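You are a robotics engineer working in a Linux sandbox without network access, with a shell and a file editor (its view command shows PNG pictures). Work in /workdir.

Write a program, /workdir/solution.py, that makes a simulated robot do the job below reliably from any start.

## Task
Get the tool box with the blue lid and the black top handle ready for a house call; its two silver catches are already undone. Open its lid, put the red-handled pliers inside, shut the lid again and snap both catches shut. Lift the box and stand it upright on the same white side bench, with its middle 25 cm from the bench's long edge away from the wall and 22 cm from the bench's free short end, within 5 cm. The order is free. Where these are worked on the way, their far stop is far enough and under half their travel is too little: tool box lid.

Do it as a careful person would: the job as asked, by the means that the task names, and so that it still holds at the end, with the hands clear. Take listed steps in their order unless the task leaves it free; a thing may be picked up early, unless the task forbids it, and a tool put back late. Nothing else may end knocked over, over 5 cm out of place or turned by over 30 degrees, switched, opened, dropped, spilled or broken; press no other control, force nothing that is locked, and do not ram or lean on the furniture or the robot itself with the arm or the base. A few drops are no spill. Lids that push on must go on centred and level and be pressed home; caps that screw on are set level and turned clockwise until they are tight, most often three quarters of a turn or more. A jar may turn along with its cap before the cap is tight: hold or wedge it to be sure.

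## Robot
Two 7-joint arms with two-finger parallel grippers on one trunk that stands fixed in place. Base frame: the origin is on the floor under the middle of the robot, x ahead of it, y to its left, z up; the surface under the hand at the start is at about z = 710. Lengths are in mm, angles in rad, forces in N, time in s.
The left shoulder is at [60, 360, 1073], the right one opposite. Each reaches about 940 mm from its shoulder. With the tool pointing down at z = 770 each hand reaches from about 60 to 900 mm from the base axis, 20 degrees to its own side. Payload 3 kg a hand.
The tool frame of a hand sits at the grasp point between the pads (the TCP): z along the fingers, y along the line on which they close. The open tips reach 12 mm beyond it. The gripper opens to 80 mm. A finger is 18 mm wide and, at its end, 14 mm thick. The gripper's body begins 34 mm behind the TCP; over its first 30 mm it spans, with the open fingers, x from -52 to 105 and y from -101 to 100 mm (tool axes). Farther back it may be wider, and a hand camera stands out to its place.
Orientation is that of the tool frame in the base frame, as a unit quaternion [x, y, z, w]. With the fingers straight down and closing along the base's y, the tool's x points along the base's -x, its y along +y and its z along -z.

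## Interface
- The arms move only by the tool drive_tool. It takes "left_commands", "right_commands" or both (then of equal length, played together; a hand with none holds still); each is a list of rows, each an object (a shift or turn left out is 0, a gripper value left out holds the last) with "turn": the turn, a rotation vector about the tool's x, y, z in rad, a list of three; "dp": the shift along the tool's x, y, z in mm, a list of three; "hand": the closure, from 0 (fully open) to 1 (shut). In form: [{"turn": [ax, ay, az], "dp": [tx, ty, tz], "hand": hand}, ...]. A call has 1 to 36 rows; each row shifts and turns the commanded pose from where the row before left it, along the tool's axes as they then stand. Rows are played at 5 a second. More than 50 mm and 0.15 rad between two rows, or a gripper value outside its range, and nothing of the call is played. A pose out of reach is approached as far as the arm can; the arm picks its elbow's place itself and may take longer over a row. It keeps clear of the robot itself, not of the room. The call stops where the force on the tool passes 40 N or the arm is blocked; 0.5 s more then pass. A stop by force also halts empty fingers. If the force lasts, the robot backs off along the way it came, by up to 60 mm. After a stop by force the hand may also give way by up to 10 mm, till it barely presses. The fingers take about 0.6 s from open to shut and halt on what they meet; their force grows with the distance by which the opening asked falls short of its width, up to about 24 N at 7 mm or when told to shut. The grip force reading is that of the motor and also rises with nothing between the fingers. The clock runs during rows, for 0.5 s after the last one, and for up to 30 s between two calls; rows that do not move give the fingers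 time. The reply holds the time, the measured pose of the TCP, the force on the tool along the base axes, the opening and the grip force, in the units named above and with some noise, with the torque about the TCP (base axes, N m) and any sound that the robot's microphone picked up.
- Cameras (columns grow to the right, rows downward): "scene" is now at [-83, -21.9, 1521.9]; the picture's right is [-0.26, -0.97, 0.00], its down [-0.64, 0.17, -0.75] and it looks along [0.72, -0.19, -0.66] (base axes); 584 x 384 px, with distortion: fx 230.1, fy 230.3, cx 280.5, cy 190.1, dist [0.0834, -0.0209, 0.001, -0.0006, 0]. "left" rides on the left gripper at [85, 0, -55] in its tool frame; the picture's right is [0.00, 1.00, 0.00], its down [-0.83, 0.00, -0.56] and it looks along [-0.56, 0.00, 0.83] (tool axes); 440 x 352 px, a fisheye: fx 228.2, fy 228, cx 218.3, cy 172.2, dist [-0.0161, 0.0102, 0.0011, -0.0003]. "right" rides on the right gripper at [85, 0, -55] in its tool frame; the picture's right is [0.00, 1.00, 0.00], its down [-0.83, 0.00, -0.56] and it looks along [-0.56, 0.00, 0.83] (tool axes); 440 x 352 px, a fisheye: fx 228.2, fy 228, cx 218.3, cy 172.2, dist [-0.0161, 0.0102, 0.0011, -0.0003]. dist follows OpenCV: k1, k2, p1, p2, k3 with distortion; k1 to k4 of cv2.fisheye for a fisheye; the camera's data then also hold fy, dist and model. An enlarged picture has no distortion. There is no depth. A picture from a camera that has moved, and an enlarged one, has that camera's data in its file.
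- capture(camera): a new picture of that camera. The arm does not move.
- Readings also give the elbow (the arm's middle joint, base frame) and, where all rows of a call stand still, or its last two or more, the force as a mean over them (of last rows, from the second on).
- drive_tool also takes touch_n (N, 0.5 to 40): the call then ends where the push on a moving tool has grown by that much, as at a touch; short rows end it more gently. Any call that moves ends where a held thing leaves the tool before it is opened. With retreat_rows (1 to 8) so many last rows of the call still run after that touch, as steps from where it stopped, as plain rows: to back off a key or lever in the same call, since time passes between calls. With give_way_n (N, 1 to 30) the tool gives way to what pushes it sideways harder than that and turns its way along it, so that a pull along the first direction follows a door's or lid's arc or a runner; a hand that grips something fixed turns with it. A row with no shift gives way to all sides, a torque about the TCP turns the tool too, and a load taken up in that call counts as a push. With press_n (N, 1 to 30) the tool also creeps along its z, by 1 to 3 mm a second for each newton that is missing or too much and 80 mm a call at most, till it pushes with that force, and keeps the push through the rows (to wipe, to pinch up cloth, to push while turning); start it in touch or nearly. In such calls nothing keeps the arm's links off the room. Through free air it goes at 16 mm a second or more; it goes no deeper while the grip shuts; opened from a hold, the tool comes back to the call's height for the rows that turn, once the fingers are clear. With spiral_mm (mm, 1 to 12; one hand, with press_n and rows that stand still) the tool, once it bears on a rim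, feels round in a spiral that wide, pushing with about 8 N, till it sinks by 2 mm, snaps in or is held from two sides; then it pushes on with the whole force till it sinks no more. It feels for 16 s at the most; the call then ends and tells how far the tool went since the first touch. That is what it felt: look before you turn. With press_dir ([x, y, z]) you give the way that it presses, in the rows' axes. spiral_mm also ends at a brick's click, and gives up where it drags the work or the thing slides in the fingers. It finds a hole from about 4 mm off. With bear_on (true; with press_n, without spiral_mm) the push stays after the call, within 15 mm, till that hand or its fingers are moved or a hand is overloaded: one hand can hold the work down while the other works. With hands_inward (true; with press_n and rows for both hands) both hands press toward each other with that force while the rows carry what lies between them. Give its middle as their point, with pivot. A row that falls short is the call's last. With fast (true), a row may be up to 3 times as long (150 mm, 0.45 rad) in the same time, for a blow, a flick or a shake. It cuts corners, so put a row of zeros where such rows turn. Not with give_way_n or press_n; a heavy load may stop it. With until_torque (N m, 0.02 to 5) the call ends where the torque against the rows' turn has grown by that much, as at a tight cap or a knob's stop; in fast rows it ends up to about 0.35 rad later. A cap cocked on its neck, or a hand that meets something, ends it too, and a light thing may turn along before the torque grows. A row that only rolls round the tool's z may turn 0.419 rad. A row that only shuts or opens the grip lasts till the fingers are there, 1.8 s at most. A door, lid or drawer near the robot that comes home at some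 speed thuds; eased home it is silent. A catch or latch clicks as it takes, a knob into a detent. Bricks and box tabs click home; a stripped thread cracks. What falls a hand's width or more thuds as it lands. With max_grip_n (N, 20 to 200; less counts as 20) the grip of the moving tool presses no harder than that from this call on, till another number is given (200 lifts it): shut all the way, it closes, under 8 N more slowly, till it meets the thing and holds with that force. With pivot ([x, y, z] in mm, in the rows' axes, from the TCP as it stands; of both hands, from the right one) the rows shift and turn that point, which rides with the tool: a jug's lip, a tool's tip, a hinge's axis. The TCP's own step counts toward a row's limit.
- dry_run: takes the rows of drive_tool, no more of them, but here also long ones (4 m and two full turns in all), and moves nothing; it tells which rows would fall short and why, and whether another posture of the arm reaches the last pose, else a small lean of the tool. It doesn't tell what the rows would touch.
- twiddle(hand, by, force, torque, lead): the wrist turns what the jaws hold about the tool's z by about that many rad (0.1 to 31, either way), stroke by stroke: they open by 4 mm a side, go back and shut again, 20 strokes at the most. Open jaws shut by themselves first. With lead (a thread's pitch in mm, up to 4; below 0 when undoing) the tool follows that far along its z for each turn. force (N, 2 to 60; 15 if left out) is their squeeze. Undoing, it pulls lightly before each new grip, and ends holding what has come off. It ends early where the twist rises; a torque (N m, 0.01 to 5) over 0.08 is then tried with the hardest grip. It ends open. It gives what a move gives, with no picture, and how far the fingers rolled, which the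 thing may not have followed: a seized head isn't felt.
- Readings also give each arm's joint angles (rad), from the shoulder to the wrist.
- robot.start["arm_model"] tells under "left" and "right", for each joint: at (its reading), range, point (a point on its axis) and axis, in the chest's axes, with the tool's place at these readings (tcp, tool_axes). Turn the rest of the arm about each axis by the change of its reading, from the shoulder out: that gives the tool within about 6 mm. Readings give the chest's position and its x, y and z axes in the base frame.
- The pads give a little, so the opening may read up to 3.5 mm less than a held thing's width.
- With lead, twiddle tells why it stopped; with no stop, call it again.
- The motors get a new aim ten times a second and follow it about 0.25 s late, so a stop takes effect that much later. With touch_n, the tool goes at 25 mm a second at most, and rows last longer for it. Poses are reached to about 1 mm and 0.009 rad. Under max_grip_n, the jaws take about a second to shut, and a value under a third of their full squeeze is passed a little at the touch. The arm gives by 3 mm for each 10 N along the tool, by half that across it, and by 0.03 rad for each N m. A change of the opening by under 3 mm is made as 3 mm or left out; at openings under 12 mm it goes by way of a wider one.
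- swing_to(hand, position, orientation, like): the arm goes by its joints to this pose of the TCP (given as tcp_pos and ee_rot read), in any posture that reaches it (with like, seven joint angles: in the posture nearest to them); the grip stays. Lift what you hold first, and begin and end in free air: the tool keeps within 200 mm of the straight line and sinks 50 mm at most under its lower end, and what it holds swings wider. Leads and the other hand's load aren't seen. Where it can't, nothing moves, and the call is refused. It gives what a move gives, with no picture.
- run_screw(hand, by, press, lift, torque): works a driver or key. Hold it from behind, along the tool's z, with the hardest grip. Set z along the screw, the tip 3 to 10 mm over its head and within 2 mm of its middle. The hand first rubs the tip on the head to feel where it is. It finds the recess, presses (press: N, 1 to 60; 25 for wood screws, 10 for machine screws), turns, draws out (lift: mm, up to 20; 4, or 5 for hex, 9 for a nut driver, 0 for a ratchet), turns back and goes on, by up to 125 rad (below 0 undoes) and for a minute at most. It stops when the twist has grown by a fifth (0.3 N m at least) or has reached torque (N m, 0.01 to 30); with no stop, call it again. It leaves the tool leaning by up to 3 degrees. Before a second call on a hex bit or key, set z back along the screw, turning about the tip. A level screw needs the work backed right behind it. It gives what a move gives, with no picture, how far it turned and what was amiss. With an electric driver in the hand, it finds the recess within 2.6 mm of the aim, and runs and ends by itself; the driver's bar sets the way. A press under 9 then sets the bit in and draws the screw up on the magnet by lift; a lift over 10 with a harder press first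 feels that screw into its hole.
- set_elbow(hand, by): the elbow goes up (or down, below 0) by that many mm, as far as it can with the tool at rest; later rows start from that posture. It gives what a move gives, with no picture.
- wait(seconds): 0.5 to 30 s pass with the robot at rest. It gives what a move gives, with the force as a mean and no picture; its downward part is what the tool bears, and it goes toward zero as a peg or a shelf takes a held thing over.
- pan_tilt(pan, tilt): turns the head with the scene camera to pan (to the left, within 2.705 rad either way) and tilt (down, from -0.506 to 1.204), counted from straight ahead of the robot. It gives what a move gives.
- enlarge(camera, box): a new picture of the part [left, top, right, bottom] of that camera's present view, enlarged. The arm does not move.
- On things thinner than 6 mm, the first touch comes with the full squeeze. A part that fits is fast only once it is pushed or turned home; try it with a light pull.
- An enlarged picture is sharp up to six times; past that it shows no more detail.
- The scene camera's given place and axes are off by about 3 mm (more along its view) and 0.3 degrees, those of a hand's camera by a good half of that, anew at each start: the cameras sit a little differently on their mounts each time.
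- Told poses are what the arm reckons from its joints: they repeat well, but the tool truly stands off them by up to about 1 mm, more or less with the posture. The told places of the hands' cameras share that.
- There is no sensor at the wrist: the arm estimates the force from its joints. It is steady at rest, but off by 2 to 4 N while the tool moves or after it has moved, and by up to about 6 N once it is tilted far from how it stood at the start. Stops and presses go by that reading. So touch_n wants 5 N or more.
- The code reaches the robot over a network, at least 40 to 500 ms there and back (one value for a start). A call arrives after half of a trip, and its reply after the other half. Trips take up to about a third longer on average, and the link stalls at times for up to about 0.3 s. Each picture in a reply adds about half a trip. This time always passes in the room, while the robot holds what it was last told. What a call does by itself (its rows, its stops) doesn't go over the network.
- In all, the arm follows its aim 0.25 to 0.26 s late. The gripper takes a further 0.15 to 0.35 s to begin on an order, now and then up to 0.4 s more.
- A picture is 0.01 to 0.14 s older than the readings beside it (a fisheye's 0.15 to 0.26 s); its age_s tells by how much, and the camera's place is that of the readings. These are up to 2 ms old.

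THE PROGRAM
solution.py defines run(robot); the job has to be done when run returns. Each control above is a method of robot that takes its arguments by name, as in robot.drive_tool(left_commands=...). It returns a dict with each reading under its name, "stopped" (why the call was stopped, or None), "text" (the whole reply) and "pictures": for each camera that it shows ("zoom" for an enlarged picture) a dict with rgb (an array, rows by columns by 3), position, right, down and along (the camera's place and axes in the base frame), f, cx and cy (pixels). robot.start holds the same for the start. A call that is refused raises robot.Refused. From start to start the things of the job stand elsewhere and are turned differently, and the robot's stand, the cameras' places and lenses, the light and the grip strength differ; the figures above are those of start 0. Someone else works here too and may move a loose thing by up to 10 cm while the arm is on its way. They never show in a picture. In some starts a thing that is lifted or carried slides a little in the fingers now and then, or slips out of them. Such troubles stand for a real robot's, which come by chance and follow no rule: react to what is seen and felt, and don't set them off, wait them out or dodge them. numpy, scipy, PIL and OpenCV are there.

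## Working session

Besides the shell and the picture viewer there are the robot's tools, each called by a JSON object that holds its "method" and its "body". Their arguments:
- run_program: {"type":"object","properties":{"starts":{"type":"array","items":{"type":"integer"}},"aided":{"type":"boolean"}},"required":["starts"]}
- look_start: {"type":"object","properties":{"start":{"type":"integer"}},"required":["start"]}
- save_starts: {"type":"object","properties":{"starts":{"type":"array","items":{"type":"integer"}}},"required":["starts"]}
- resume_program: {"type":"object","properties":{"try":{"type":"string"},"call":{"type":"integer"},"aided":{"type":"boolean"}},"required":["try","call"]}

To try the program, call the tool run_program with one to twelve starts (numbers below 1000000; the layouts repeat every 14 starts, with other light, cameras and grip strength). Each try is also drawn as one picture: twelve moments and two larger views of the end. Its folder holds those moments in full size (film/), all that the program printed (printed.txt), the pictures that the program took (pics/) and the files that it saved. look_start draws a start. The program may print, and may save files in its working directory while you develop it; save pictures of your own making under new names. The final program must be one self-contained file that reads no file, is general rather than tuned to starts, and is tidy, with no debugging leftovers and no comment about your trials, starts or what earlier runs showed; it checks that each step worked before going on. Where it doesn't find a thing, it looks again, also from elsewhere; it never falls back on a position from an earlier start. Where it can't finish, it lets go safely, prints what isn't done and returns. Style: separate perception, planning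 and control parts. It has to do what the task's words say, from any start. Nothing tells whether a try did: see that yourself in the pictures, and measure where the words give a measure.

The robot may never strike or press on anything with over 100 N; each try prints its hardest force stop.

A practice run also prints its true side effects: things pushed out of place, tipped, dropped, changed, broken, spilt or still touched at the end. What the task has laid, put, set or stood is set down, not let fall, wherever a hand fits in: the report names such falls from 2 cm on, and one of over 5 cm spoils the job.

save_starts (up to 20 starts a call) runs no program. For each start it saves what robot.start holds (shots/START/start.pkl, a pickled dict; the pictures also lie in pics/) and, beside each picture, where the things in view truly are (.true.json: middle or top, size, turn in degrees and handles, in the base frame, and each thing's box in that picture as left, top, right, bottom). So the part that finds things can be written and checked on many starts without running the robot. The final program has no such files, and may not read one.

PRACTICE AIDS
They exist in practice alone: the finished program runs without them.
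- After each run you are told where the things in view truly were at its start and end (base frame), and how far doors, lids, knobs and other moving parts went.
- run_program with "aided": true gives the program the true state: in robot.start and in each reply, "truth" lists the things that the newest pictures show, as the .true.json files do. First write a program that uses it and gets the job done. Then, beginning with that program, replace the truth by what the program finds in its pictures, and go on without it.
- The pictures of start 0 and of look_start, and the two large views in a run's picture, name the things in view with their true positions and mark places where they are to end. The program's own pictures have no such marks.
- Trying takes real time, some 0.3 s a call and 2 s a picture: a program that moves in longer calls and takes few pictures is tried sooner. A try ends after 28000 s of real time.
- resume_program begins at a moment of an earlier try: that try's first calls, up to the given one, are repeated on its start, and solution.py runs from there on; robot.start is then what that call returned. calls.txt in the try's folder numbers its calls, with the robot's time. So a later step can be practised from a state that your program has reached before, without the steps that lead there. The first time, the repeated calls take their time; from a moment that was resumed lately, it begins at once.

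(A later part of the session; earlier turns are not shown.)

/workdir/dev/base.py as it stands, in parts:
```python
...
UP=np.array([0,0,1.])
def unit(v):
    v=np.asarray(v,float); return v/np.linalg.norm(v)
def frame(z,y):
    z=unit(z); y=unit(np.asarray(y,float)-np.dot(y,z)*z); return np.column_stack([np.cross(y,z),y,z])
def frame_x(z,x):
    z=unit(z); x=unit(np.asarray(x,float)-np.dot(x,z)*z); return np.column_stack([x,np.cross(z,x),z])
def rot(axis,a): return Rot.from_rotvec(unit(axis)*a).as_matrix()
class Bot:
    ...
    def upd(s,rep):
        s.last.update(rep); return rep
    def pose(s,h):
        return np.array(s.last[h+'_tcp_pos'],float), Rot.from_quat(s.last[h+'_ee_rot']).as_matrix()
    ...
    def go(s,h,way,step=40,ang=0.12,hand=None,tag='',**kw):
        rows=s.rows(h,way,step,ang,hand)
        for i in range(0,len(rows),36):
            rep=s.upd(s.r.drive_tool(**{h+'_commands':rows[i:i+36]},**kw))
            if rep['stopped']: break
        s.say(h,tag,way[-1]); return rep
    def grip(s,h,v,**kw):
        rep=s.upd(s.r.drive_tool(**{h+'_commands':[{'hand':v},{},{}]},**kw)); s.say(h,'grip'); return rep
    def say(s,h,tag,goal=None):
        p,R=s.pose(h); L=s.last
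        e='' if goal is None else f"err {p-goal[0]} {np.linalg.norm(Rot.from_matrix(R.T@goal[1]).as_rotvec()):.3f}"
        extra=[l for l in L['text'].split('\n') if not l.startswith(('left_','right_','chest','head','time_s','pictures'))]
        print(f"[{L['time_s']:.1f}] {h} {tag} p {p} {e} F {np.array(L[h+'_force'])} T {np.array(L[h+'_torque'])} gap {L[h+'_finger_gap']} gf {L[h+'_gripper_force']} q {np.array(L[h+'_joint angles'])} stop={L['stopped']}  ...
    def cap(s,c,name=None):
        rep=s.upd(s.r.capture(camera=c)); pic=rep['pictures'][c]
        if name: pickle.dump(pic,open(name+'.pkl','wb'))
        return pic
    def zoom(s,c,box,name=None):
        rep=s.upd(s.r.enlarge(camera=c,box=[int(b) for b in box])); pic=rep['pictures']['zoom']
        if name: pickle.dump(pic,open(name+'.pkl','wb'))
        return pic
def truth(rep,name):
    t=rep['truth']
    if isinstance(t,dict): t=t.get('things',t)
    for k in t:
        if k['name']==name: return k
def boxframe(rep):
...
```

```bash
cd /workdir; ls -R runs/003_start0 | head -50; cat runs/003_start0/calls.txt; head -c 2500 runs/003_start0/printed.txt
```

```text
runs/003_start0:
calls.txt
film
film.png
l0.pkl
l1.pkl
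l1z.pkl
l1z2.pkl
pics
printed.txt
solution.py
z0.pkl

runs/003_start0/film:
00_0s.png
01_0s.png
02_0s.png
03_0s.png
04_0s.png
05_0s.png
06_5s.png
07_5s.png
08_5s.png
09_5s.png
10_5s.png
11_5s.png

runs/003_start0/pics:
000_left.json
000_left.png
000_right.json
000_right.png
000_scene.json
000_scene.png
001_zoom.json
001_zoom.png
003_left.json
003_left.png
005_left.json
005_left.png
006_zoom.json
006_zoom.png
007_zoom.json
007_zoom.png
1 0.1 s enlarge
2 2.1 s drive_tool
3 2.2 s capture
4 3.9 s drive_tool
5 4.0 s capture
6 4.2 s enlarge
7 4.3 s enlarge
8 4.5 s dry_run
/workdir/runs/003_start0 ['.link', 'solution.py', 'printed.txt', 'pics'] True
[{'name': 'tool box lid', 'centre': [670.0, 80.0, 874.0], 'handles': [[590.0, 153.0, 837.0]], 'moves': 'turns', 'axis': [0.68, 0.74, 0.0], 'pivot': [748.0, 8.0, 834.0], 'now': -0.0, 'shut_open': [0.0, 105.0]}, {'name': 'pliers', 'centre': [594.0, -231.0, 718.0], 'size': [173.0, 40.0, 16.0], 'yaw': 126.0, 'tilt': 1, 'foot_top_z': [708.0, 727.0], 'handles': [[611.0, -268.0, 717.0]]}, {'name': 'tool box', 'centre': [669.0, 80.0, 771.0], 'size': [400.0, 209.0, 123.0], 'yaw': -133.0, 'tilt': 0, 'foot_top_z': [710.0, 833.0]}, {'name': 'left tool box catch', 'centre': [651.0, 249.0, 796.0], 'handles': [[641.0, 259.0, 788.0]], 'moves': 'turns', 'axis': [-0.68, -0.74, 0.0], 'pivot': [671.0, 231.0, 802.0], 'now': 90.0, 'shut_open': [0.0, 90.0]}, {'name': 'right tool box catch', 'centre': [500.0, 84.0, 796.0], 'handles': [[489.0, 94.0, 788.0]], 'moves': 'turns', 'axis': [-0.68, -0.74, 0.0], 'pivot': [519.0, 66.0, 802.0], 'now': 90.0, 'shut_open': [0.0, 90.0]}]
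[669.  80. 710.] [-0.74  0.68  0.  ] [0.68 0.74 0.  ]
{'position': array([ -83. ,  -21.9, 1521.9]), 'right': array([-0.26, -0.97,  0.  ]), 'down': array([-0.64,  0.17, -0.75]), 'along': array([ 0.72, -0.19, -0.66]), 'f': 776.0, 'cx': 523.1, 'cy': 134.8, 'age_s': 0.047, 'rgb': (385, 584, 3)}
3.37 times; it has an f, cx and cy of its own
[2.1] left  p [ 477.5  256.  1009.5] err [-0.27 -0.16 -0.5 ] 0.006 F [0.9 0.9 1. ] T [0.03 0.32 0.1 ] gap 79.9 gf 0.1 q [ 0.18 -0.27  0.06  2.54  0.02  0.87 -0.52] stop=None ["left joints allow a turn about the tool's z of: [3.316, -3.316]"]
time_s: 2.1
left_tcp_pos: [477.5, 256.0, 1009.5]
left_ee_rot: [0.365, 0.931, 0.002, 0.002]
left_force: [0.9, 0.9, 1.0]
left_torque: [0.03, 0.32, 0.1]
left_finger_gap: 79.9
left_gripper_force: 0.1
left_joint angles: [0.185, -0.274, 0.059, 2.541, 0.017, 0.869, -0.515]
left_elbow: [53.1, 356.1, 1399.0]
right_tcp_pos: [573.2, -151.2, 1204.8]
right_ee_rot: [0.0, 1.0, 0.0, 0.0]
right_force: [-0.6, -1.0, 1.0]
right_torque: [-0.03, -0.18, -0.03]
right_finger_gap: 79.9
right_gripper_force: 0.1
right_joint angles: [0.295, -0.028, 0.089, 1.758, 0.003, 1.412, 0.384]
right_elbow: [127.9, -332.1, 1390.9]
left joints allow a turn about the tool's z of: [3.316, -3.316]
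chest position: [0.1, 0.1, 1073.0]
chest axes: [[1.0, 0.0, 0.0], [0.0, 1.0, 0.0], [0.0, 0.0, 1.0]]
head pan, tilt: [-0.264, 0.728] dict_keys([])
[3.9] left  p [499.3 236.  840.5] err [-0.54  0.17  0.5 ] 0.009 F [0.5 
```

```bash
cd /workdir; cat > dev/mont.py <<'EOF'
import sys
from PIL import Image
def mont(files,out,cols=3,scale=1.0):
    ims=[Image.open(f).convert('RGB') for f in files]
    if scale!=1: ims=[i.resize((int(i.width*scale),int(i.height*scale)),Image.LANCZOS) for i in ims]
    w=max(i.width for i in ims);h=max(i.height for i in ims)
    cols=min(cols,len(ims))
    W=Image.new('RGB',(w*cols,h*((len(ims)+cols-1)//cols)))
    for k,i in enumerate(ims): W.paste(i,(w*(k%cols),h*(k//cols)))
    W.save(out)
if __name__=='__main__':
    mont(sys.argv[3:],'/workdir/tmp/v.png',int(sys.argv[1]),float(sys.argv[2]))
EOF
cd runs/003_start0/pics; python3 /workdir/dev/mont.py 3 1 001_zoom.png 003_left.png 005_left.png 006_zoom.png 007_zoom.png
```

```text
(no output)
```

View /workdir/tmp/v.png

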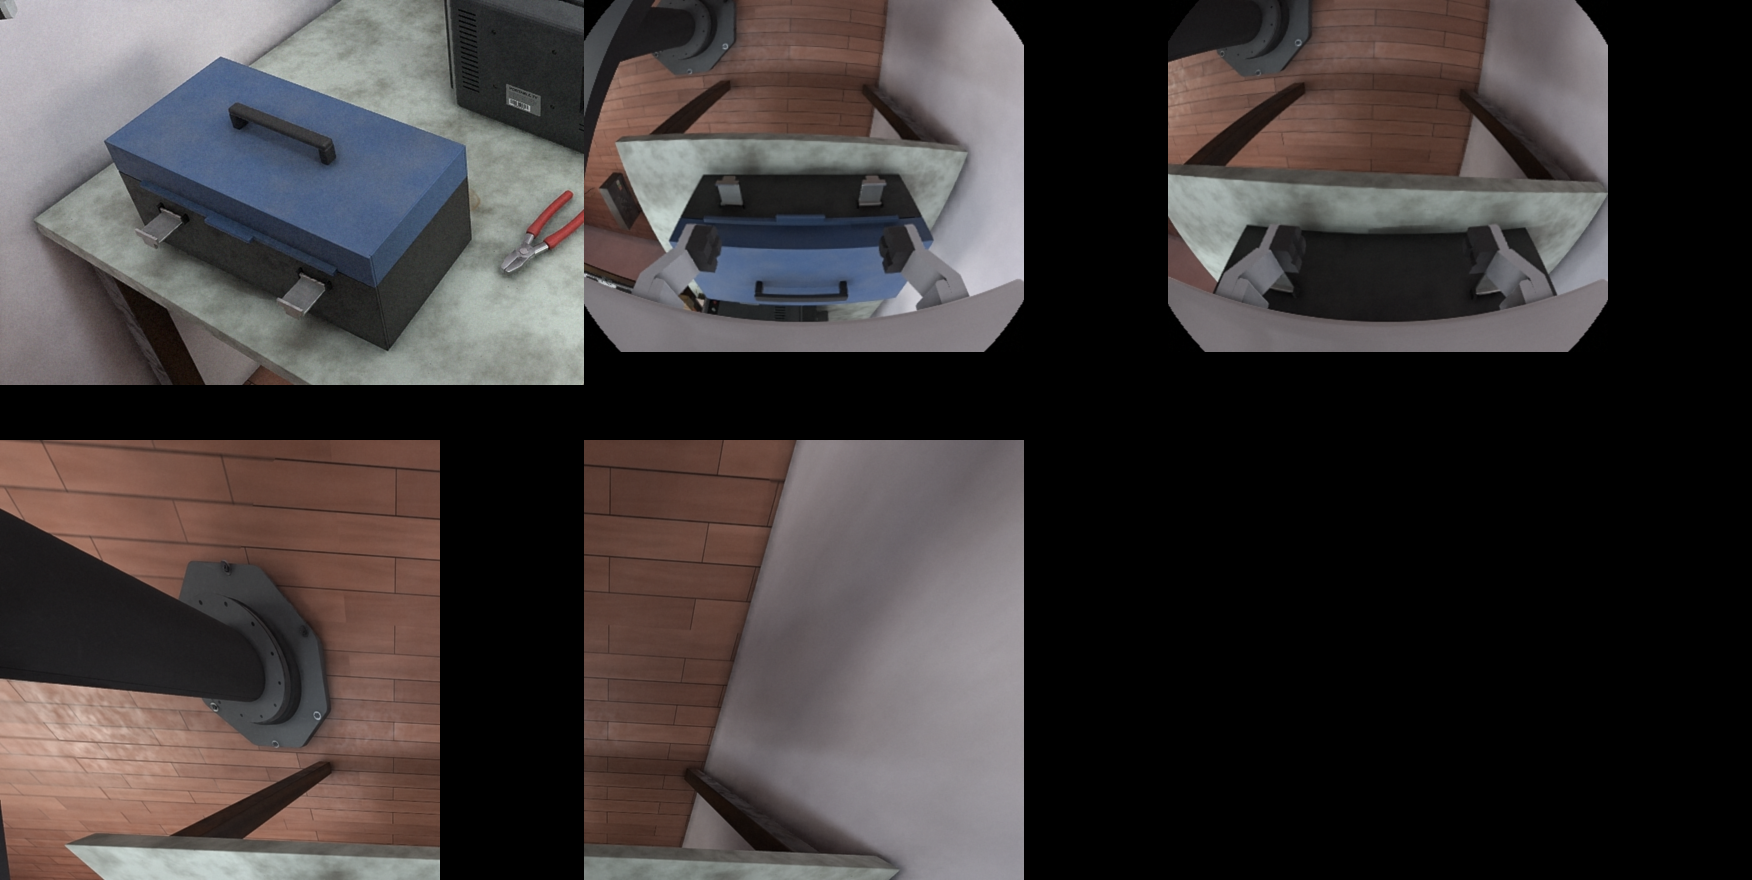

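```bash
cd /workdir; cat >> dev/base.py <<'EOF'
def project(pic,P):
    P=np.atleast_2d(np.asarray(P,float))-np.asarray(pic['position'])
    x,y,z=P@np.asarray(pic['right']),P@np.asarray(pic['down']),P@np.asarray(pic['along'])
    m=pic.get('model'); d=pic.get('dist')
    if m=='fisheye':
        r=np.hypot(x,y)+1e-12; t=np.arctan2(r,z); t2=t*t
        k=t*(1+t2*(d[0]+t2*(d[1]+t2*(d[2]+t2*d[3]))))/r; a,b=x*k,y*k
    else:
        a,b=x/z,y/z
        if m:
            r2=a*a+b*b; k=1+r2*(d[0]+r2*(d[1]+r2*d[4]))
            a,b=a*k+2*d[2]*a*b+d[3]*(r2+2*a*a), b*k+d[2]*(r2+2*b*b)+2*d[3]*a*b
    return np.column_stack([pic['cx']+pic['f']*a,pic['cy']+pic.get('fy',pic['f'])*b])
def rays(pic,uv):
    uv=np.atleast_2d(np.asarray(uv,float))
    a=(uv[:,0]-pic['cx'])/pic['f']; b=(uv[:,1]-pic['cy'])/pic.get('fy',pic['f'])
    m=pic.get('model'); d=pic.get('dist'); z=np.ones_like(a)
    if m=='fisheye':
        r=np.hypot(a,b)+1e-12; t=r.copy()
        for _ in range(8):
            t2=t*t; t=r/(1+t2*(d[0]+t2*(d[1]+t2*(d[2]+t2*d[3]))))
        a,b,z=a/r*np.sin(t),b/r*np.sin(t),np.cos(t)
    elif m:
        p=cv2.undistortPointsIter(np.column_stack([a,b])[:,None],np.eye(3),np.asarray(d,float),None,None,(3,20,1e-9))[:,0]; a,b=p.T
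    v=np.outer(a,pic['right'])+np.outer(b,pic['down'])+np.outer(z,pic['along'])
    return v/np.linalg.norm(v,axis=1)[:,None]
def onplane(pic,uv,p0,n):
    v=rays(pic,uv); o=np.asarray(pic['position']); t=((np.asarray(p0)-o)@n)/(v@n); return o+v*t[:,None]
CAM=np.array([85,0,-55.]); CAMA=np.array([-0.56,0,0.8285])
def look(campos,target,ydir):
    a=unit(np.asarray(target,float)-campos); F=frame(a,ydir)
    Fc=frame(CAMA,[0,1,0]); R=F@Fc.T
    return np.asarray(campos)-R@CAM,R
def zbox(pic,P,half):
    u,v=project(pic,P)[0]; h,w=pic['rgb'].shape[:2]
    u=np.clip(u,half,w-half); v=np.clip(v,half,h-half)
    return [u-half,v-half,u+half,v+half]
EOF
cat > dev/e2.py <<'EOF'
def run(robot):
    b=Bot(robot)
    c,f,u=boxframe(robot.start)
    P=lambda a,bb,z: c+f*a+u*bb+UP*z
    # left: front views
    b.go('left',[look(P(400,0,330),P(60,0,130),u)])
    pic=b.cap('left','l0'); b.zoom('left',zbox(pic,P(50,0,130),130),'l0z')
    b.go('left',[look(P(350,0,230),P(100,0,110),u)])
    pic=b.cap('left','l1'); b.zoom('left',zbox(pic,P(125,112,95),45),'l1z');b.zoom('left',zbox(pic,P(110,0,125),60),'l1zz')
    b.go('left',[look(P(400,0,430),P(60,0,130),u)])
    # right: side view
    b.go('right',[look(P(135,-420,380),P(135,-112,100),-f)])
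    b.go('right',[look(P(135,-420,150),P(135,-112,100),-f)])
    pic=b.cap('right','r0'); b.zoom('right',zbox(pic,P(125,-112,100),38),'r0z'); b.zoom('right',zbox(pic,P(20,-150,130),120),'r0zz')
    b.go('right',[look(P(135,-420,380),P(135,-112,100),-f)])
    b.go('right',[look(P(0,-420,330),P(0,-112,190),-f)])
    b.go('right',[look(P(0,-400,215),P(0,-112,170),-f)])
    pic=b.cap('right','r1'); b.zoom('right',zbox(pic,P(0,-70,180),38),'r1z')
EOF
cat dev/base.py dev/e2.py > solution.py
```

```text
(no output)
```

{"method": "run_program", "body": {"starts": [0], "aided": true}}

```text
start 0: the program ran to its end; ended at 16 s after 18 calls; force stops 0; side effects: none; picture: runs/004_start0/film.png
truly, at the start (base frame, mm): tool box lid middle [670.0, 80.0, 874.0], turned to -0.0 degrees (shut 0.0, open 105.0); pliers middle [594.0, -231.0, 718.0], turned 126.0 degrees; tool box middle [669.0, 80.0, 771.0], turned -133.0 degrees; left tool box catch middle [651.0, 249.0, 796.0], turned to 90.0 degrees (shut 0.0, open 90.0); right tool box catch middle [500.0, 84.0, 796.0], turned to 90.0 degrees (shut 0.0, open 90.0)
truly, at the end (base frame, mm): tool box lid middle [670.0, 80.0, 874.0], turned to -0.0 degrees (shut 0.0, open 105.0); pliers middle [594.0, -231.0, 718.0], turned 126.0 degrees; tool box middle [669.0, 80.0, 771.0], turned -133.0 degrees; left tool box catch middle [651.0, 249.0, 796.0], turned to 90.0 degrees (shut 0.0, open 90.0); right tool box catch middle [500.0, 84.0, 796.0], turned to 90.0 degrees (shut 0.0, open 90.0)
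truly, parts that move: tool box lid turns from 0 (shut) to 105 (open) degrees: -0 at the start, -0 to -0 on the way, -0 at the end; left tool box catch turns from 0 (shut) to 90 (open) degrees: 90 at the start, 90 to 90 on the way, 90 at the end; right tool box catch turns from 0 (shut) to 90 (open) degrees: 90 at the start, 90 to 90 on the way, 90 at the end
z of: [3.84, -3.316]"]
[3.8] left  p [485.6 249.2 935. ] err [-0.37  0.59 -0.4 ] 0.006 F [-0.4 -0.6 -0.2] T [-0.08  0.16 -0.09] gap 79.9 gf 0.1 q [ 1.03 -0.2  -0.69  2.76  1.08  0.1  -1.47] stop=None ["left joints allow a turn about the tool's z of: [4.014, -3.665]"]
[6.8] left  p [ 446.6  284.7 1108.2] err [ 1.13 -1.22  0.13] 0.005 F [ 0.2 -0.4 -0.7] T [-0.23  0.15 -0.03] gap 79.9 gf 0.1 q [ 0.25 -0.63 -0.1   2.63  0.1   0.93 -0.63] stop=None ["left joints allow a turn about the tool's z of: [4.014, -3.491]"]
[11.7] right  p [ 336.9 -109.7 1016.1] err [23.11 -3.36 18.09] 0.221 F [ 0.8 -4.2 -1.3] T [-0.11  0.16  0.14] gap 79.9 gf 0.0 q [ 1.1  -0.73 -0.59  3.03  2.72  0.53 -0.22] stop=None ["right hand out of reach, approached as far as the arm can: row 21 (row 21: the arm would meet the robot's body; short by 14.0 mm and 0.105 rad)", "right joints allow a turn about the tool's z of: [0.0, -3.491]"]
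[12.5] right  p [ 336.8 -109.9 1016. ] err [ -6.35 -35.43 210.04] 0.672 F [ 0.6 -4.2 -1.3] T [-0.1   0.14  0.13] gap 79.9 gf 0.1 q [ 1.1  -0.73 -0.59  3.03  2.72  0.53 -0.22] stop=None ["right hand out of reach, approached as far as the arm can: row 1 (row 1: the arm would meet the robot's body; short by 35.0 mm and 0.105 rad)", "right joints allow a turn about the tool's z of: [0.0, -3.491]"]
[13.8] right  p [ 336.9 -109.9 1016. ] err [23.11 -3.56 17.99] 0.221 F [ 1.  -4.5 -1. ] T [-0.12  0.18  0.16] gap 79.9 gf 0.1 q [ 1.1  -0.73 -0.59  3.03  2.72  0.53 -0.22] stop=None ["right hand out of reach, approached as far as the arm can: row 1 (row 1: the arm would meet the robot's body; short by 15.0 mm and 0.105 rad)", "right joints allow a turn about the tool's z of: [0.0, -3.491]"]
[14.6] right  p [ 336.9 -109.9 1016. ] err [-93.89  68.68  50.62] 0.429 F [ 0.9 -4.5 -1.3] T [-0.1   0.17  0.16] gap 79.9 gf 0.0 q [ 1.1  -0.73 -0.59  3.03  2.72  0.53 -0.22] stop=None ["right hand out of reach, approached as far as the arm can: row 1 (row 1: the arm would meet the robot's body; short by 32.0 mm and 0.105 rad)", "right joints allow a turn about the tool's z of: [0.0, -3.491]"]
[15.4] right  p [ 336.8 -109.9 1016. ] err [-119.41   41.09  144.53] 0.678 F [ 0.6 -4.3 -1.2] T [-0.1   0.17  0.13] gap 79.9 gf 0.0 q [ 1.1  -0.73 -0.59  3.03  2.72  0.53 -0.22] stop=None ["right hand out of reach, approached as far as the arm can: row 1 (row 1: the arm would meet the robot's body; short by 32.0 mm and 0.105 rad)", "right joints allow a turn about the tool's z of: [0.0, -3.491]"]
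```

```bash
cd /workdir/runs/004_start0/pics; ls *zoom.png; python3 /workdir/dev/mont.py 3 1 $(ls *zoom.png | head -6)
```

```text
003_zoom.png
006_zoom.png
007_zoom.png
014_zoom.png
015_zoom.png
020_zoom.png
```

View /workdir/tmp/v.png

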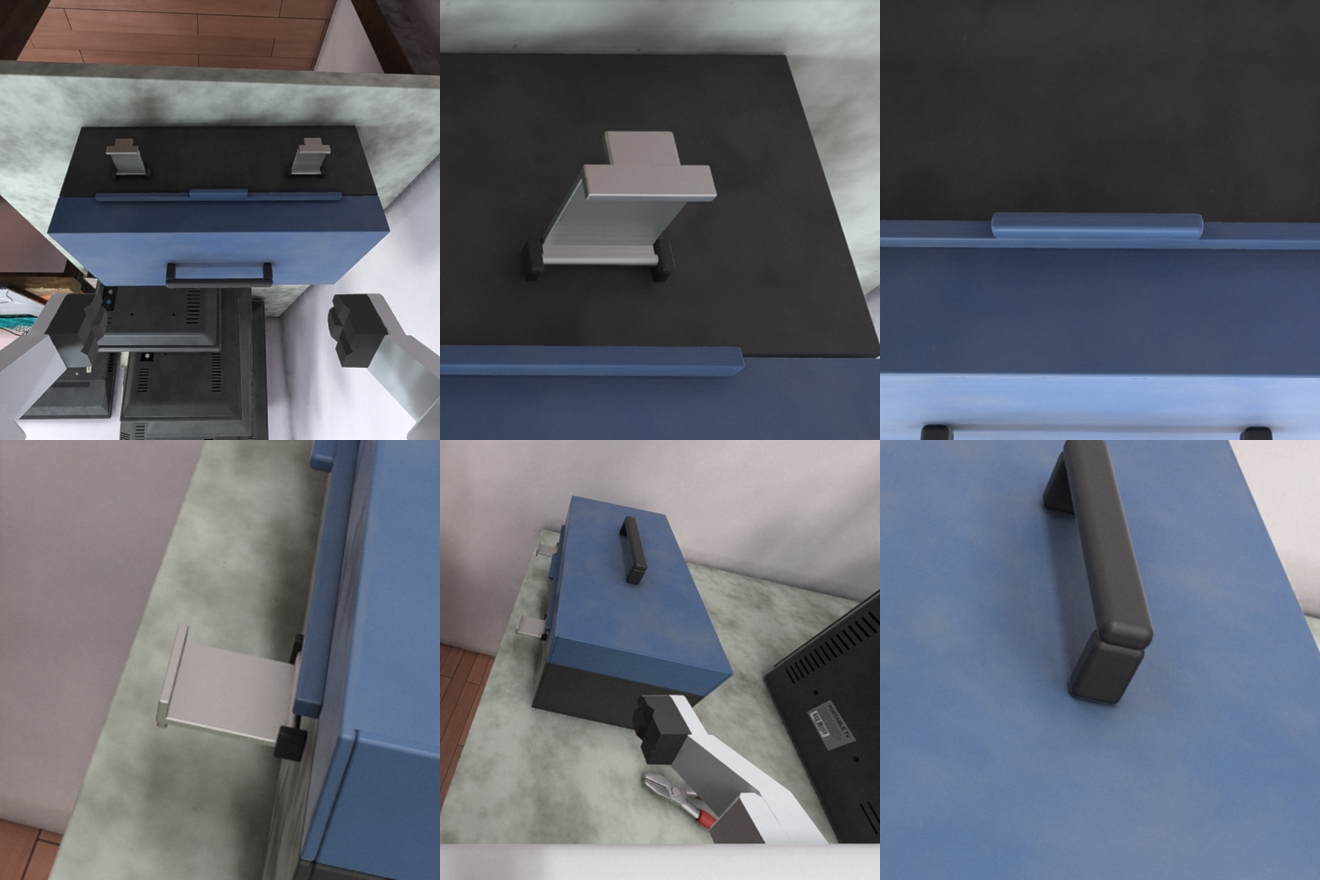

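View /workdir/runs/004_start0/film.png

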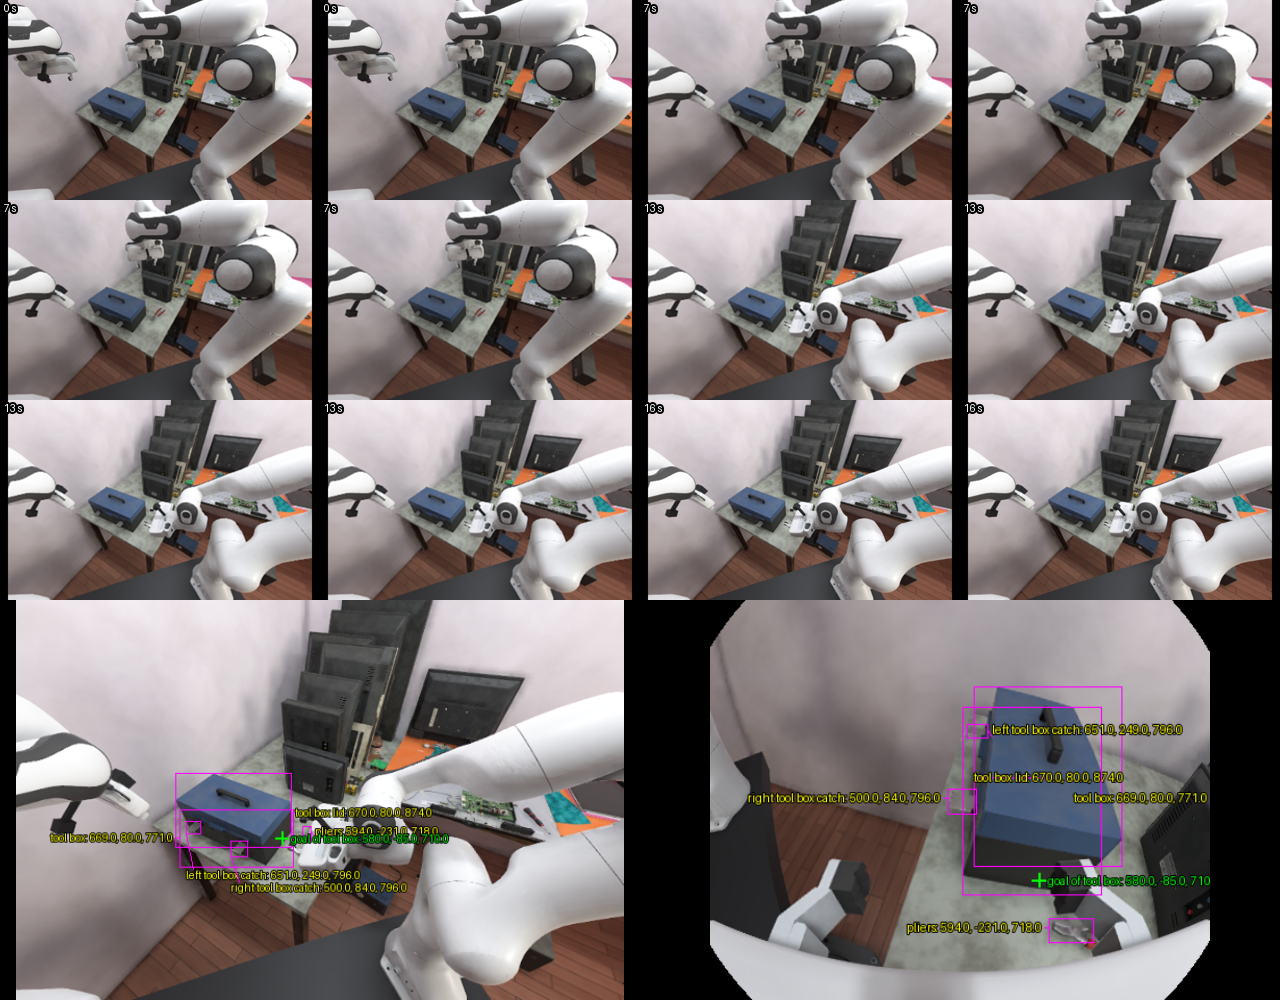

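```bash
cd /workdir; cat > tmp/meas.py <<'EOF'
import sys; sys.path.insert(0,'/workdir/dev')
from base import *
L=lambda n: pickle.load(open(f'/workdir/runs/{n}.pkl','rb'))
u=unit([152,165,0]); f=np.cross(UP,u); c=np.array([669.3,80,710])
def loc(P): P=np.atleast_2d(P)-c; return np.column_stack([P@f,P@u,P[:,2]])
def tri(obs):
    A=np.zeros((3,3));b=np.zeros(3)
    for pic,uv in obs:
        v=rays(pic,uv)[0]; M=np.eye(3)-np.outer(v,v); A+=M; b+=M@pic['position']
    P=np.linalg.solve(A,b); return loc(P)[0],[project(p,P)[0]-uv for p,uv in obs]
z0=L('003_start0/z0'); l0=L('004_start0/l0z'); l1=L('004_start0/l1z'); l2=L('004_start0/l1zz'); r0=L('004_start0/r0z'); r1=L('004_start0/r0zz'); r2=L('004_start0/r1z')
print('lid FL',tri([(z0,(105,142)),(l0,(389,231)),(r1,(132,56))]))
print('lid FR',tri([(z0,(372,256)),(l0,(48,233)),(r1,(113,196))]))
print('lid BR',tri([(z0,(465,147)),(r1,(291,232))]))
print('lid BL',tri([(z0,(221,57)),(l0,(333,284)),(r1,(226,74))]))
print('foot FR',tri([(z0,(388,349)),(l0,(82,127)),(r1,(92,267))]))
print('handle R',tri([(z0,(330,140)),(l0,(170,282)),(r2,(245,186))]))
print('handle L',tri([(z0,(234,104)),(l0,(269,282)),(r1,(191,77))]))
for z in (198,200,202,204): print(z,loc(onplane(r2,[(220,188),(268,186),(186,5),(222,3)],c+UP*z,UP)))
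print('post foot',loc(onplane(r2,[(190,254),(238,263)],c+UP*164,UP)))
for a in (142,145,148): print('catch',a,loc(onplane(l1,[(144,199),(276,199),(144,165),(272,165),(165,132),(233,132)],c+f*a,f)))
print('lip',loc(onplane(l1,[(305,362),(305,375),(303,347)],c+f*103,f)))
print('tab',loc(onplane(l2,[(112,214),(112,238),(322,214)],c+f*112,f)))
print('catch side',loc(onplane(r0,[(157,285),(163,262),(170,280),(275,300),(300,275),(318,275)],c-u*132,u)))
EOF
python3 tmp/meas.py
```

```text
lid FL (array([ 93.61, 198.43, 170.43]), [array([ 1.11, -0.52]), array([0.92, 0.45]), array([-0.61,  0.31])])
lid FR (array([  94.02, -200.57,  172.9 ]), [array([-1.08,  1.77]), array([0.34, 1.43]), array([0.67, 0.76])])
lid BR (array([ -92.85, -205.75,  182.65]), [array([ 0.62, -0.98]), array([-1.65, -0.03])])
lid BL (array([-105.07,  197.88,  171.94]), [array([ 1.18, -0.66]), array([0.77, 1.08]), array([-1.36,  0.92])])
foot FR (array([  94.22, -199.5 ,   -0.27]), [array([0.9 , 1.16]), array([1.47, 1.68]), array([-1.17, -0.15])])
handle R (array([ -7.09, -70.75, 201.42]), [array([-1.88,  2.04]), array([0.57, 2.8 ]), array([1.81, 9.05])])
handle L (array([ -5.87,  70.74, 203.17]), [array([1.39, 1.89]), array([2.  , 3.36]), array([-1.  ,  1.44])])
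198 [[  0.1  -64.15 198.  ]
 [-18.05 -56.29 198.  ]
 [ -0.23  78.28 198.  ]
 [-17.45  88.06 198.  ]]
200 [[  1.31 -67.49 200.  ]
 [-16.66 -59.71 200.  ]
 [  0.98  73.53 200.  ]
 [-16.07  83.22 200.  ]]
202 [[  2.52 -70.82 202.  ]
 [-15.27 -63.12 202.  ]
 [  2.19  68.78 202.  ]
 [-14.69  78.38 202.  ]]
204 [[  3.72 -74.16 204.  ]
 [-13.89 -66.54 204.  ]
 [  3.4   64.04 204.  ]
 [-13.31  73.53 204.  ]]
post foot [[ -3.48 -57.41 164.  ]
 [-21.93 -56.69 164.  ]]
catch 142 [[142.    91.49  93.16]
 [142.   128.97  92.9 ]
 [142.    93.29  81.52]
 [142.   130.36  81.25]
 [142.   101.3   69.71]
 [142.   121.39  69.56]]
catch 145 [[145.    90.17  95.13]
 [145.   127.11  94.87]
 [145.    91.94  83.65]
 [145.   128.48  83.38]
 [145.    99.84  72.01]
 [145.   119.64  71.86]]
catch 148 [[148.    88.85  97.1 ]
 [148.   125.25  96.84]
 [148.    90.6   85.78]
 [148.   126.6   85.52]
 [148.    98.38  74.31]
 [148.   117.89  74.17]]
lip [[103.   149.05 126.58]
 [103.   148.05 130.88]
 [103.   149.6  121.55]]
tab [[112.   -37.22 123.36]
 [112.   -36.66 131.94]
 [112.    32.29 122.89]]
catch side [[ 140.81 -132.     84.97]
 [ 140.1  -132.     96.42]
 [ 136.97 -132.     88.69]
 [ 103.   -132.     89.91]
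 [  97.53 -132.    103.9 ]
 [  92.19 -132.    105.63]]
```

```bash
cd /workdir; cat > tmp/ortho.py <<'EOF'
import sys,json; sys.path.insert(0,'/workdir/dev')
from base import *
# ortho view of bench plane in 45deg axes
e1=unit([1,1,0]); e2=unit([1,-1,0])
out=[]
for i in range(14):
    d=pickle.load(open(f'shots/{i}/start.pkl','rb')); pic=d['pictures']['scene']
    s=np.arange(-50,1000,3.); t=np.arange(100,1300,3.)
    S,T=np.meshgrid(s,t)
    P=S[...,None]*e1+T[...,None]*e2+[0,0,710]
    uv=project(pic,P.reshape(-1,3)).reshape(*S.shape,2).astype(np.float32)
    im=cv2.remap(pic['rgb'],uv[...,0],uv[...,1],cv2.INTER_LINEAR)
    g=cv2.cvtColor(im,cv2.COLOR_RGB2LAB)[...,1].astype(float)
    m=cv2.GaussianBlur(g,(0,0),1)<130
    n,lab,st,_=cv2.connectedComponentsWithStats(m.astype(np.uint8))
    k=1+np.argmax(st[1:,4]); 
    seen={}
    for c in ['scene','left','right']:
        for q in json.load(open(f'shots/{i}/pics/000_{c}.true.json'))['things']: seen[q['name']]=q
    txt=''
    for nme in ['tool box','pliers','white side bench','portable television','small black monitor']:
        if nme in seen:
            p=np.array(seen[nme].get('centre',seen[nme].get('top'))); txt+=f" {nme[:8]} ({p@e1:.0f},{p@e2:.0f}) yaw {seen[nme]['yaw']}"
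    print(i,txt)
    for v in range(0,1000,100): cv2.line(im,(int((v+50)/3),0),(int((v+50)/3),400),(255,255,0),1) if v%500==0 else cv2.line(im,(int((v+50)/3),0),(int((v+50)/3),8),(255,255,0),1)
    for v in range(100,1300,100): cv2.line(im,(0,int((v-100)/3)),(350 if v%500==0 else 8,int((v-100)/3)),(255,255,0),1)
    out.append(im)
out.append(out[0]*0)
Image.fromarray(np.vstack([np.hstack(out[k*5:k*5+5]) for k in range(3)])).save('tmp/v.png')
EOF
python3 tmp/ortho.py
```

```text
0  tool box (530,416) yaw -133.0 pliers (257,583) yaw 126.0
1  tool box (633,530) yaw -45.0 pliers (270,385) yaw 52.0 white si (250,500) yaw -135.0
2  tool box (566,421) yaw -45.0 pliers (119,433) yaw 75.0 white si (350,450) yaw -135.0
3  tool box (508,593) yaw -134.0 pliers (260,330) yaw 70.0 white si (450,450) yaw -135.0 portable (433,791) yaw -135.0
4  tool box (561,480) yaw -58.0 pliers (327,402) yaw -6.0 white si (350,450) yaw -135.0
5  tool box (644,326) yaw -122.0 pliers (303,558) yaw -161.0 white si (400,400) yaw -135.0
6  tool box (521,541) yaw -134.0 pliers (161,409) yaw -36.0 white si (400,450) yaw -135.0
7  tool box (564,486) yaw -128.0 pliers (324,307) yaw -141.0
8  tool box (705,480) yaw -45.0 pliers (500,334) yaw 90.0 white si (400,450) yaw -135.0
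9  tool box (593,460) yaw -146.0 pliers (199,470) yaw -104.0 white si (400,450) yaw -135.0
10  tool box (682,480) yaw -45.0 pliers (245,323) yaw 41.0 white si (400,450) yaw -135.0
11  tool box (762,480) yaw -45.0 pliers (523,450) yaw 149.0 white si (400,450) yaw -135.0 portable (383,791) yaw -135.0 small bl (455,903) yaw -135.0
12  tool box (596,559) yaw -121.0 pliers (167,331) yaw 114.0 white si (350,450) yaw -135.0 portable (333,791) yaw -135.0
13  tool box (616,467) yaw -33.0 pliers (224,521) yaw -150.0 white si (400,500) yaw -135.0
```

View /workdir/tmp/v.png

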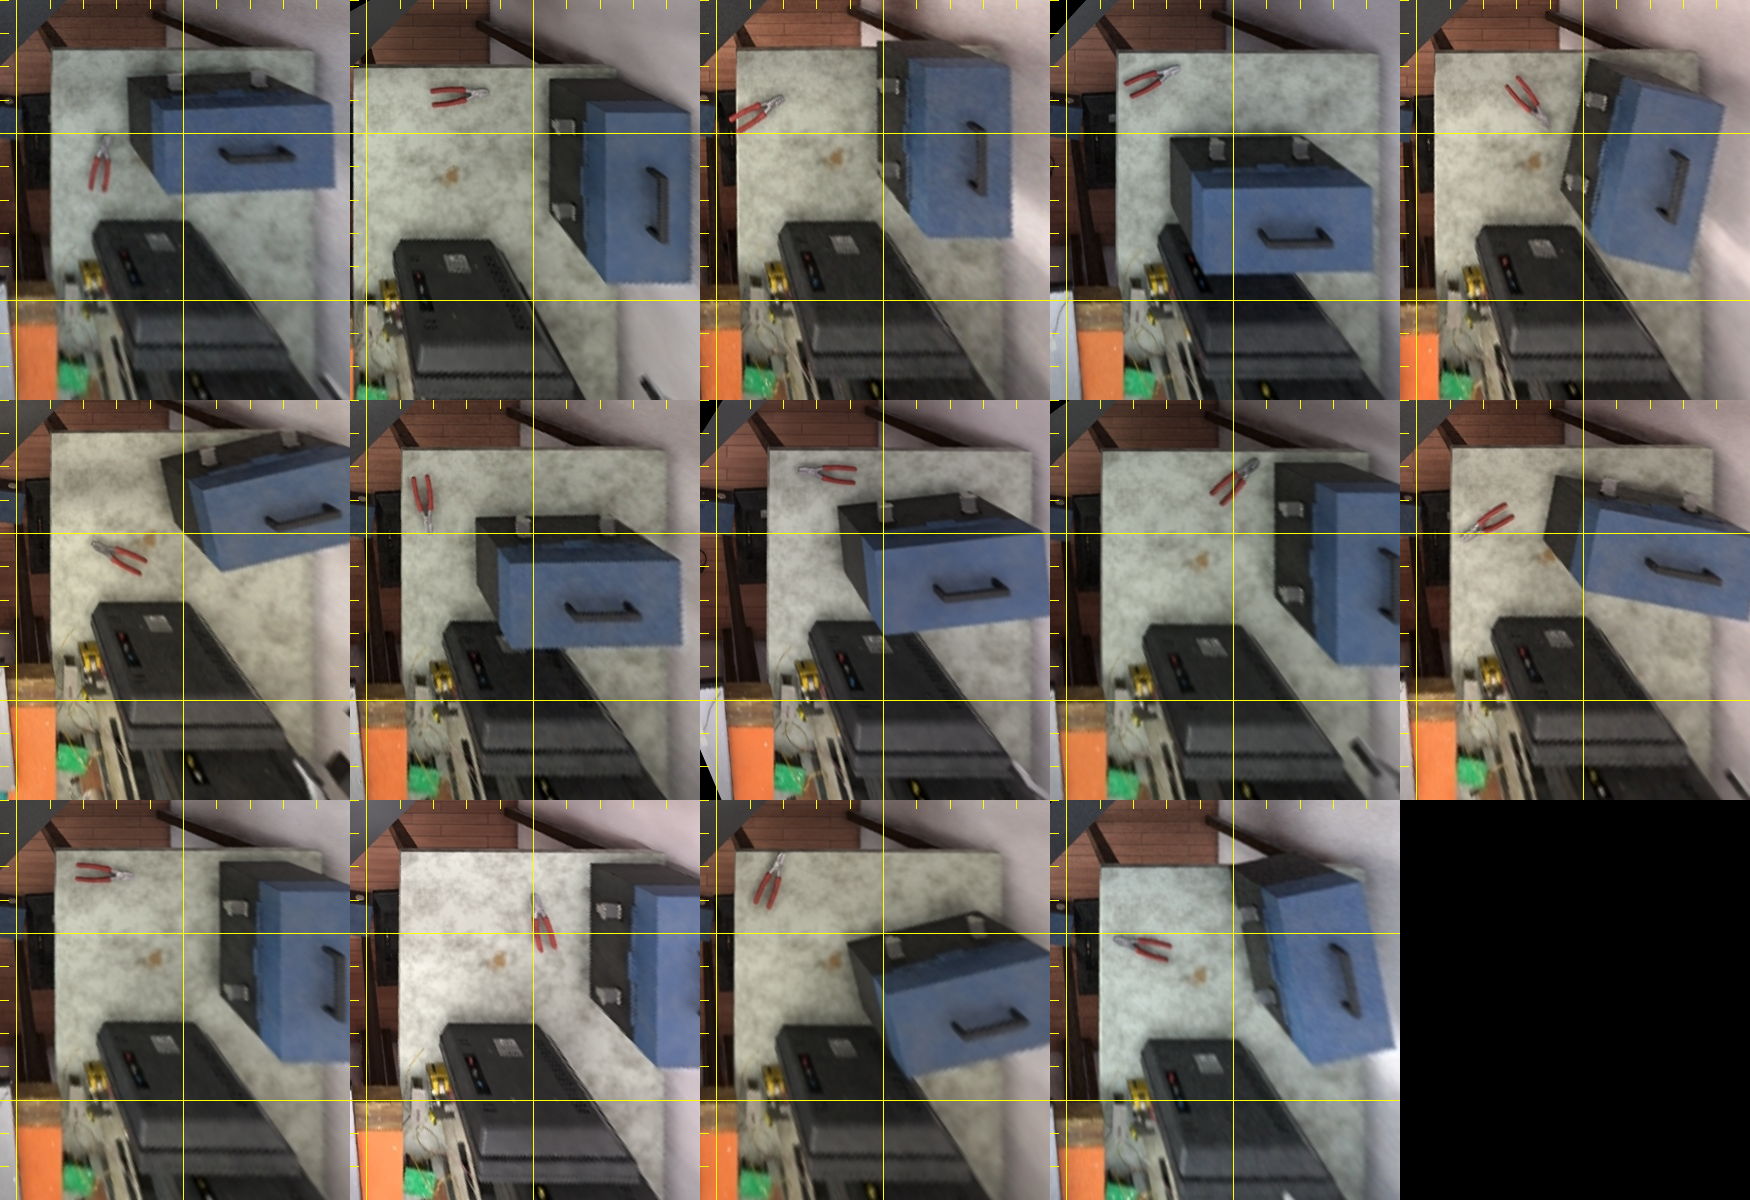

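```bash
cd /workdir; cat > dev/e3.py <<'EOF'
def run(robot):
    b=Bot(robot)
    c,f,u=boxframe(robot.start); c=c-5.5*f
    P=lambda a,bb,z: c+f*a+u*bb+UP*z
    h='left'
    R=frame_x(-UP,-u)
    b.go('right',[(np.array([450,-400,1250.]),b.pose('right')[1])])
    b.go(h,[(P(0,0,300),R)],hand=0.4)
    b.go(h,[(P(0,0,198),R)],step=20)
    b.grip(h,1.0)
    hinge=P(-102,0,124); ax=np.cross(f,UP)
    def at(t):
        Q=rot(ax,np.radians(t)); return hinge+Q@(P(0,0,198)-hinge),Q@R
    for t in (5,10,20,30,40):
        b.go(h,[at(t)],step=5)
        b.upd(robot.wait(seconds=0.5)); b.say(h,f'wait {t}')
    b.zoom('scene',[120,110,300,265])
    print(truth(b.last,'tool box lid'))
    b.grip(h,0.3)
    b.upd(robot.wait(seconds=2)); b.say(h,f'wait {t}')
    b.zoom('scene',[120,110,300,265])
    print(truth(b.last,'tool box lid'))
EOF
cat dev/base.py dev/e3.py > solution.py
```

```text
(no output)
```

{"method": "run_program", "body": {"starts": [0], "aided": true}}

```text
start 0: the program ran to its end; ended at 25 s after 18 calls; force stops 0; side effects: none; picture: runs/005_start0/film.png
truly, at the start (base frame, mm): tool box lid middle [670.0, 80.0, 874.0], turned to -0.0 degrees (shut 0.0, open 105.0); pliers middle [594.0, -231.0, 718.0], turned 126.0 degrees; tool box middle [669.0, 80.0, 771.0], turned -133.0 degrees; left tool box catch middle [651.0, 249.0, 796.0], turned to 90.0 degrees (shut 0.0, open 90.0); right tool box catch middle [500.0, 84.0, 796.0], turned to 90.0 degrees (shut 0.0, open 90.0)
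truly, at the end (base frame, mm): tool box lid middle [671.0, 78.0, 874.0], turned to -0.0 degrees (shut 0.0, open 105.0); pliers middle [594.0, -231.0, 718.0], turned 126.0 degrees; tool box middle [671.0, 78.0, 771.0], turned -133.0 degrees; left tool box catch middle [653.0, 247.0, 796.0], turned to 90.0 degrees (shut 0.0, open 90.0); right tool box catch middle [501.0, 82.0, 796.0], turned to 90.0 degrees (shut 0.0, open 90.0); portable television middle [830.0, -288.0, 835.0], turned -135.0 degrees; small black monitor middle [960.0, -317.0, 910.0], turned -135.0 degrees
truly, parts that move: tool box lid turns from 0 (shut) to 105 (open) degrees: -0 at the start, -0 to 23.7 on the way, -0 at the end; left tool box catch turns from 0 (shut) to 90 (open) degrees: 90 at the start, 90 to 90 on the way, 90 at the end; right tool box catch turns from 0 (shut) to 90 (open) degrees: 90 at the start, 90 to 90 on the way, 90 at the end
 allow a turn about the tool's z of: [5.411, -0.873]"]
[12.7] left wait 10 p [683.7  66.4 924.3]  F [ 0.8  3.  -3. ] T [-0.46  0.26 -0.16] gap 18.0 gf 24.0 q [ 0.34  0.69  0.15  1.41 -0.15  1.22  1.36] stop=None []
[14.3] left  p [696.8  53.9 938.3] err [ 0.62 -1.06 -0.12] 0.002 F [-0.2  2.3 -4. ] T [-0.24  0.16  0.05] gap 18.0 gf 24.0 q [ 0.41  0.92  0.12  0.96 -0.18  1.61  1.35] stop=None ["left joints allow a turn about the tool's z of: [5.236, -0.698]"]
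[15.4] left wait 20 p [696.8  54.  938.2]  F [-1.5  1.5 -3.9] T [-0.27  0.18  0.01] gap 18.0 gf 23.6 q [ 0.41  0.92  0.12  0.96 -0.18  1.61  1.35] stop=None []
[16.7] left  p [702.3  49.3 942.7] err [-8.01  7.35 -6.39] 0.107 F [-0.1  1.1 -4.1] T [-0.18  0.24  0.  ] gap 18.0 gf 24.2 q [ 0.46  1.17  0.1   0.5  -0.19  1.88  1.32] stop=None ['left hand out of reach, approached as far as the arm can: row 3 (row 3: the arm is stretched; short by 5.0 mm and 0.035 rad)', "left joints allow a turn about the tool's z of: [5.061, -0.698]"]
[17.8] left wait 30 p [702.3  49.3 942.7]  F [ 0.3  1.3 -4.2] T [-0.25  0.27  0.01] gap 18.0 gf 24.1 q [ 0.46  1.17  0.1   0.5  -0.19  1.88  1.32] stop=None []
[18.6] left  p [702.3  49.3 942.7] err [-23.28  21.42 -13.55] 0.281 F [ 0.4  1.4 -4.1] T [-0.2   0.27  0.02] gap 18.0 gf 24.1 q [ 0.46  1.17  0.1   0.5  -0.19  1.88  1.32] stop=None ['left hand out of reach, approached as far as the arm can: row 1 (row 1: the arm is stretched; short by 5.0 mm and 0.035 rad)', "left joints allow a turn about the tool's z of: [5.061, -0.698]"]
[19.7] left wait 40 p [702.3  49.3 942.7]  F [ 0.4  1.3 -4.4] T [-0.2   0.23  0.01] gap 18.0 gf 24.1 q [ 0.46  1.17  0.1   0.5  -0.19  1.88  1.32] stop=None []
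{'name': 'tool box lid', 'centre': [689.0, 61.0, 913.0], 'handles': [[606.0, 138.0, 923.0]], 'moves': 'turns', 'axis': [0.68, 0.74, 0.0], 'pivot': [749.0, 6.0, 834.0], 'now': 23.7, 'shut_open': [0.0, 105.0]}
[21.9] left grip p [702.3  49.3 942.7]  F [0.7 0.2 1.1] T [-0.01  0.28 -0.09] gap 56.1 gf 0.1 q [ 0.46  1.17  0.1   0.5  -0.19  1.88  1.32] stop=None ["left joints allow a turn about the tool's z of: [5.061, -0.698]", 'heard: thud']
[24.4] left wait 40 p [702.3  49.3 942.7]  F [0.6 0.3 1.1] T [-0.01  0.28 -0.08] gap 56.1 gf 0.1 q [ 0.46  1.17  0.1   0.5  -0.19  1.88  1.32] stop=None []
{'name': 'tool box lid', 'centre': [671.0, 78.0, 874.0], 'handles': [[592.0, 151.0, 837.0]], 'moves': 'turns', 'axis': [0.68, 0.74, 0.0], 'pivot': [749.0, 6.0, 834.0], 'now': -0.0, 'shut_open': [0.0, 105.0]}
```

```bash
cd /workdir; python3 - <<'EOF'
s=open('dev/base.py').read()
s=s.replace("if not l.startswith(('left_','right_','chest','head','time_s','pictures'))]","if not l.startswith(('left_','right_','chest','head','time_s','pictures')) and 'joints allow' not in l]")
open('dev/base.py','w').write(s)
EOF
cat > dev/e4.py <<'EOF'
def run(robot):
    b=Bot(robot)
    c,f,u=boxframe(robot.start); c=c-5.5*f
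    P=lambda a,bb,z: c+f*a+u*bb+UP*z
    h='left'
    def tool(p,cam=1):
        p=np.radians(p); z=-f*np.cos(p)-UP*np.sin(p); return frame_x(z,cam*(-f*np.sin(p)+UP*np.cos(p)))
    b.go('right',[(np.array([450,-400,1250.]),b.pose('right')[1])])
    R=tool(40,-1)
    tab=P(114,0,127); d=5
    b.go(h,[(tab-R[:,2]*100+UP*80,R),(tab-R[:,2]*50,R)],hand=0)
    b.cap(h,'a')
    b.go(h,[(tab-R[:,2]*d,R)],step=5,touch_n=6)
    b.grip(h,1.0)
    pic=b.cap(h,'b'); b.zoom(h,zbox(pic,tab,110))
    hinge=P(-102,0,124); ax=np.cross(f,UP)
    def at(t):
        Q=rot(ax,np.radians(t)); R=tool(40+t*30/105,-1); return hinge+Q@(tab-hinge)-R[:,2]*d,R
    for t in (15,30,45,60,75,90,105):
        b.go(h,[at(t-10),at(t-5),at(t)],step=12)
        if t in (45,105):
            pic=b.cap(h); print(truth(b.last,'tool box lid'))
    b.zoom('scene',[100,80,320,265])
    b.grip(h,0)
    b.go(h,[(at(105)[0]-at(105)[1][:,2]*60,at(105)[1]),(P(100,0,350),tool(85,-1))])
    b.cap(h,'in')
    b.zoom('scene',[100,80,320,265])
    print(truth(b.last,'tool box lid'))
EOF
cat dev/base.py dev/e4.py > solution.py
```

```text
(no output)
```

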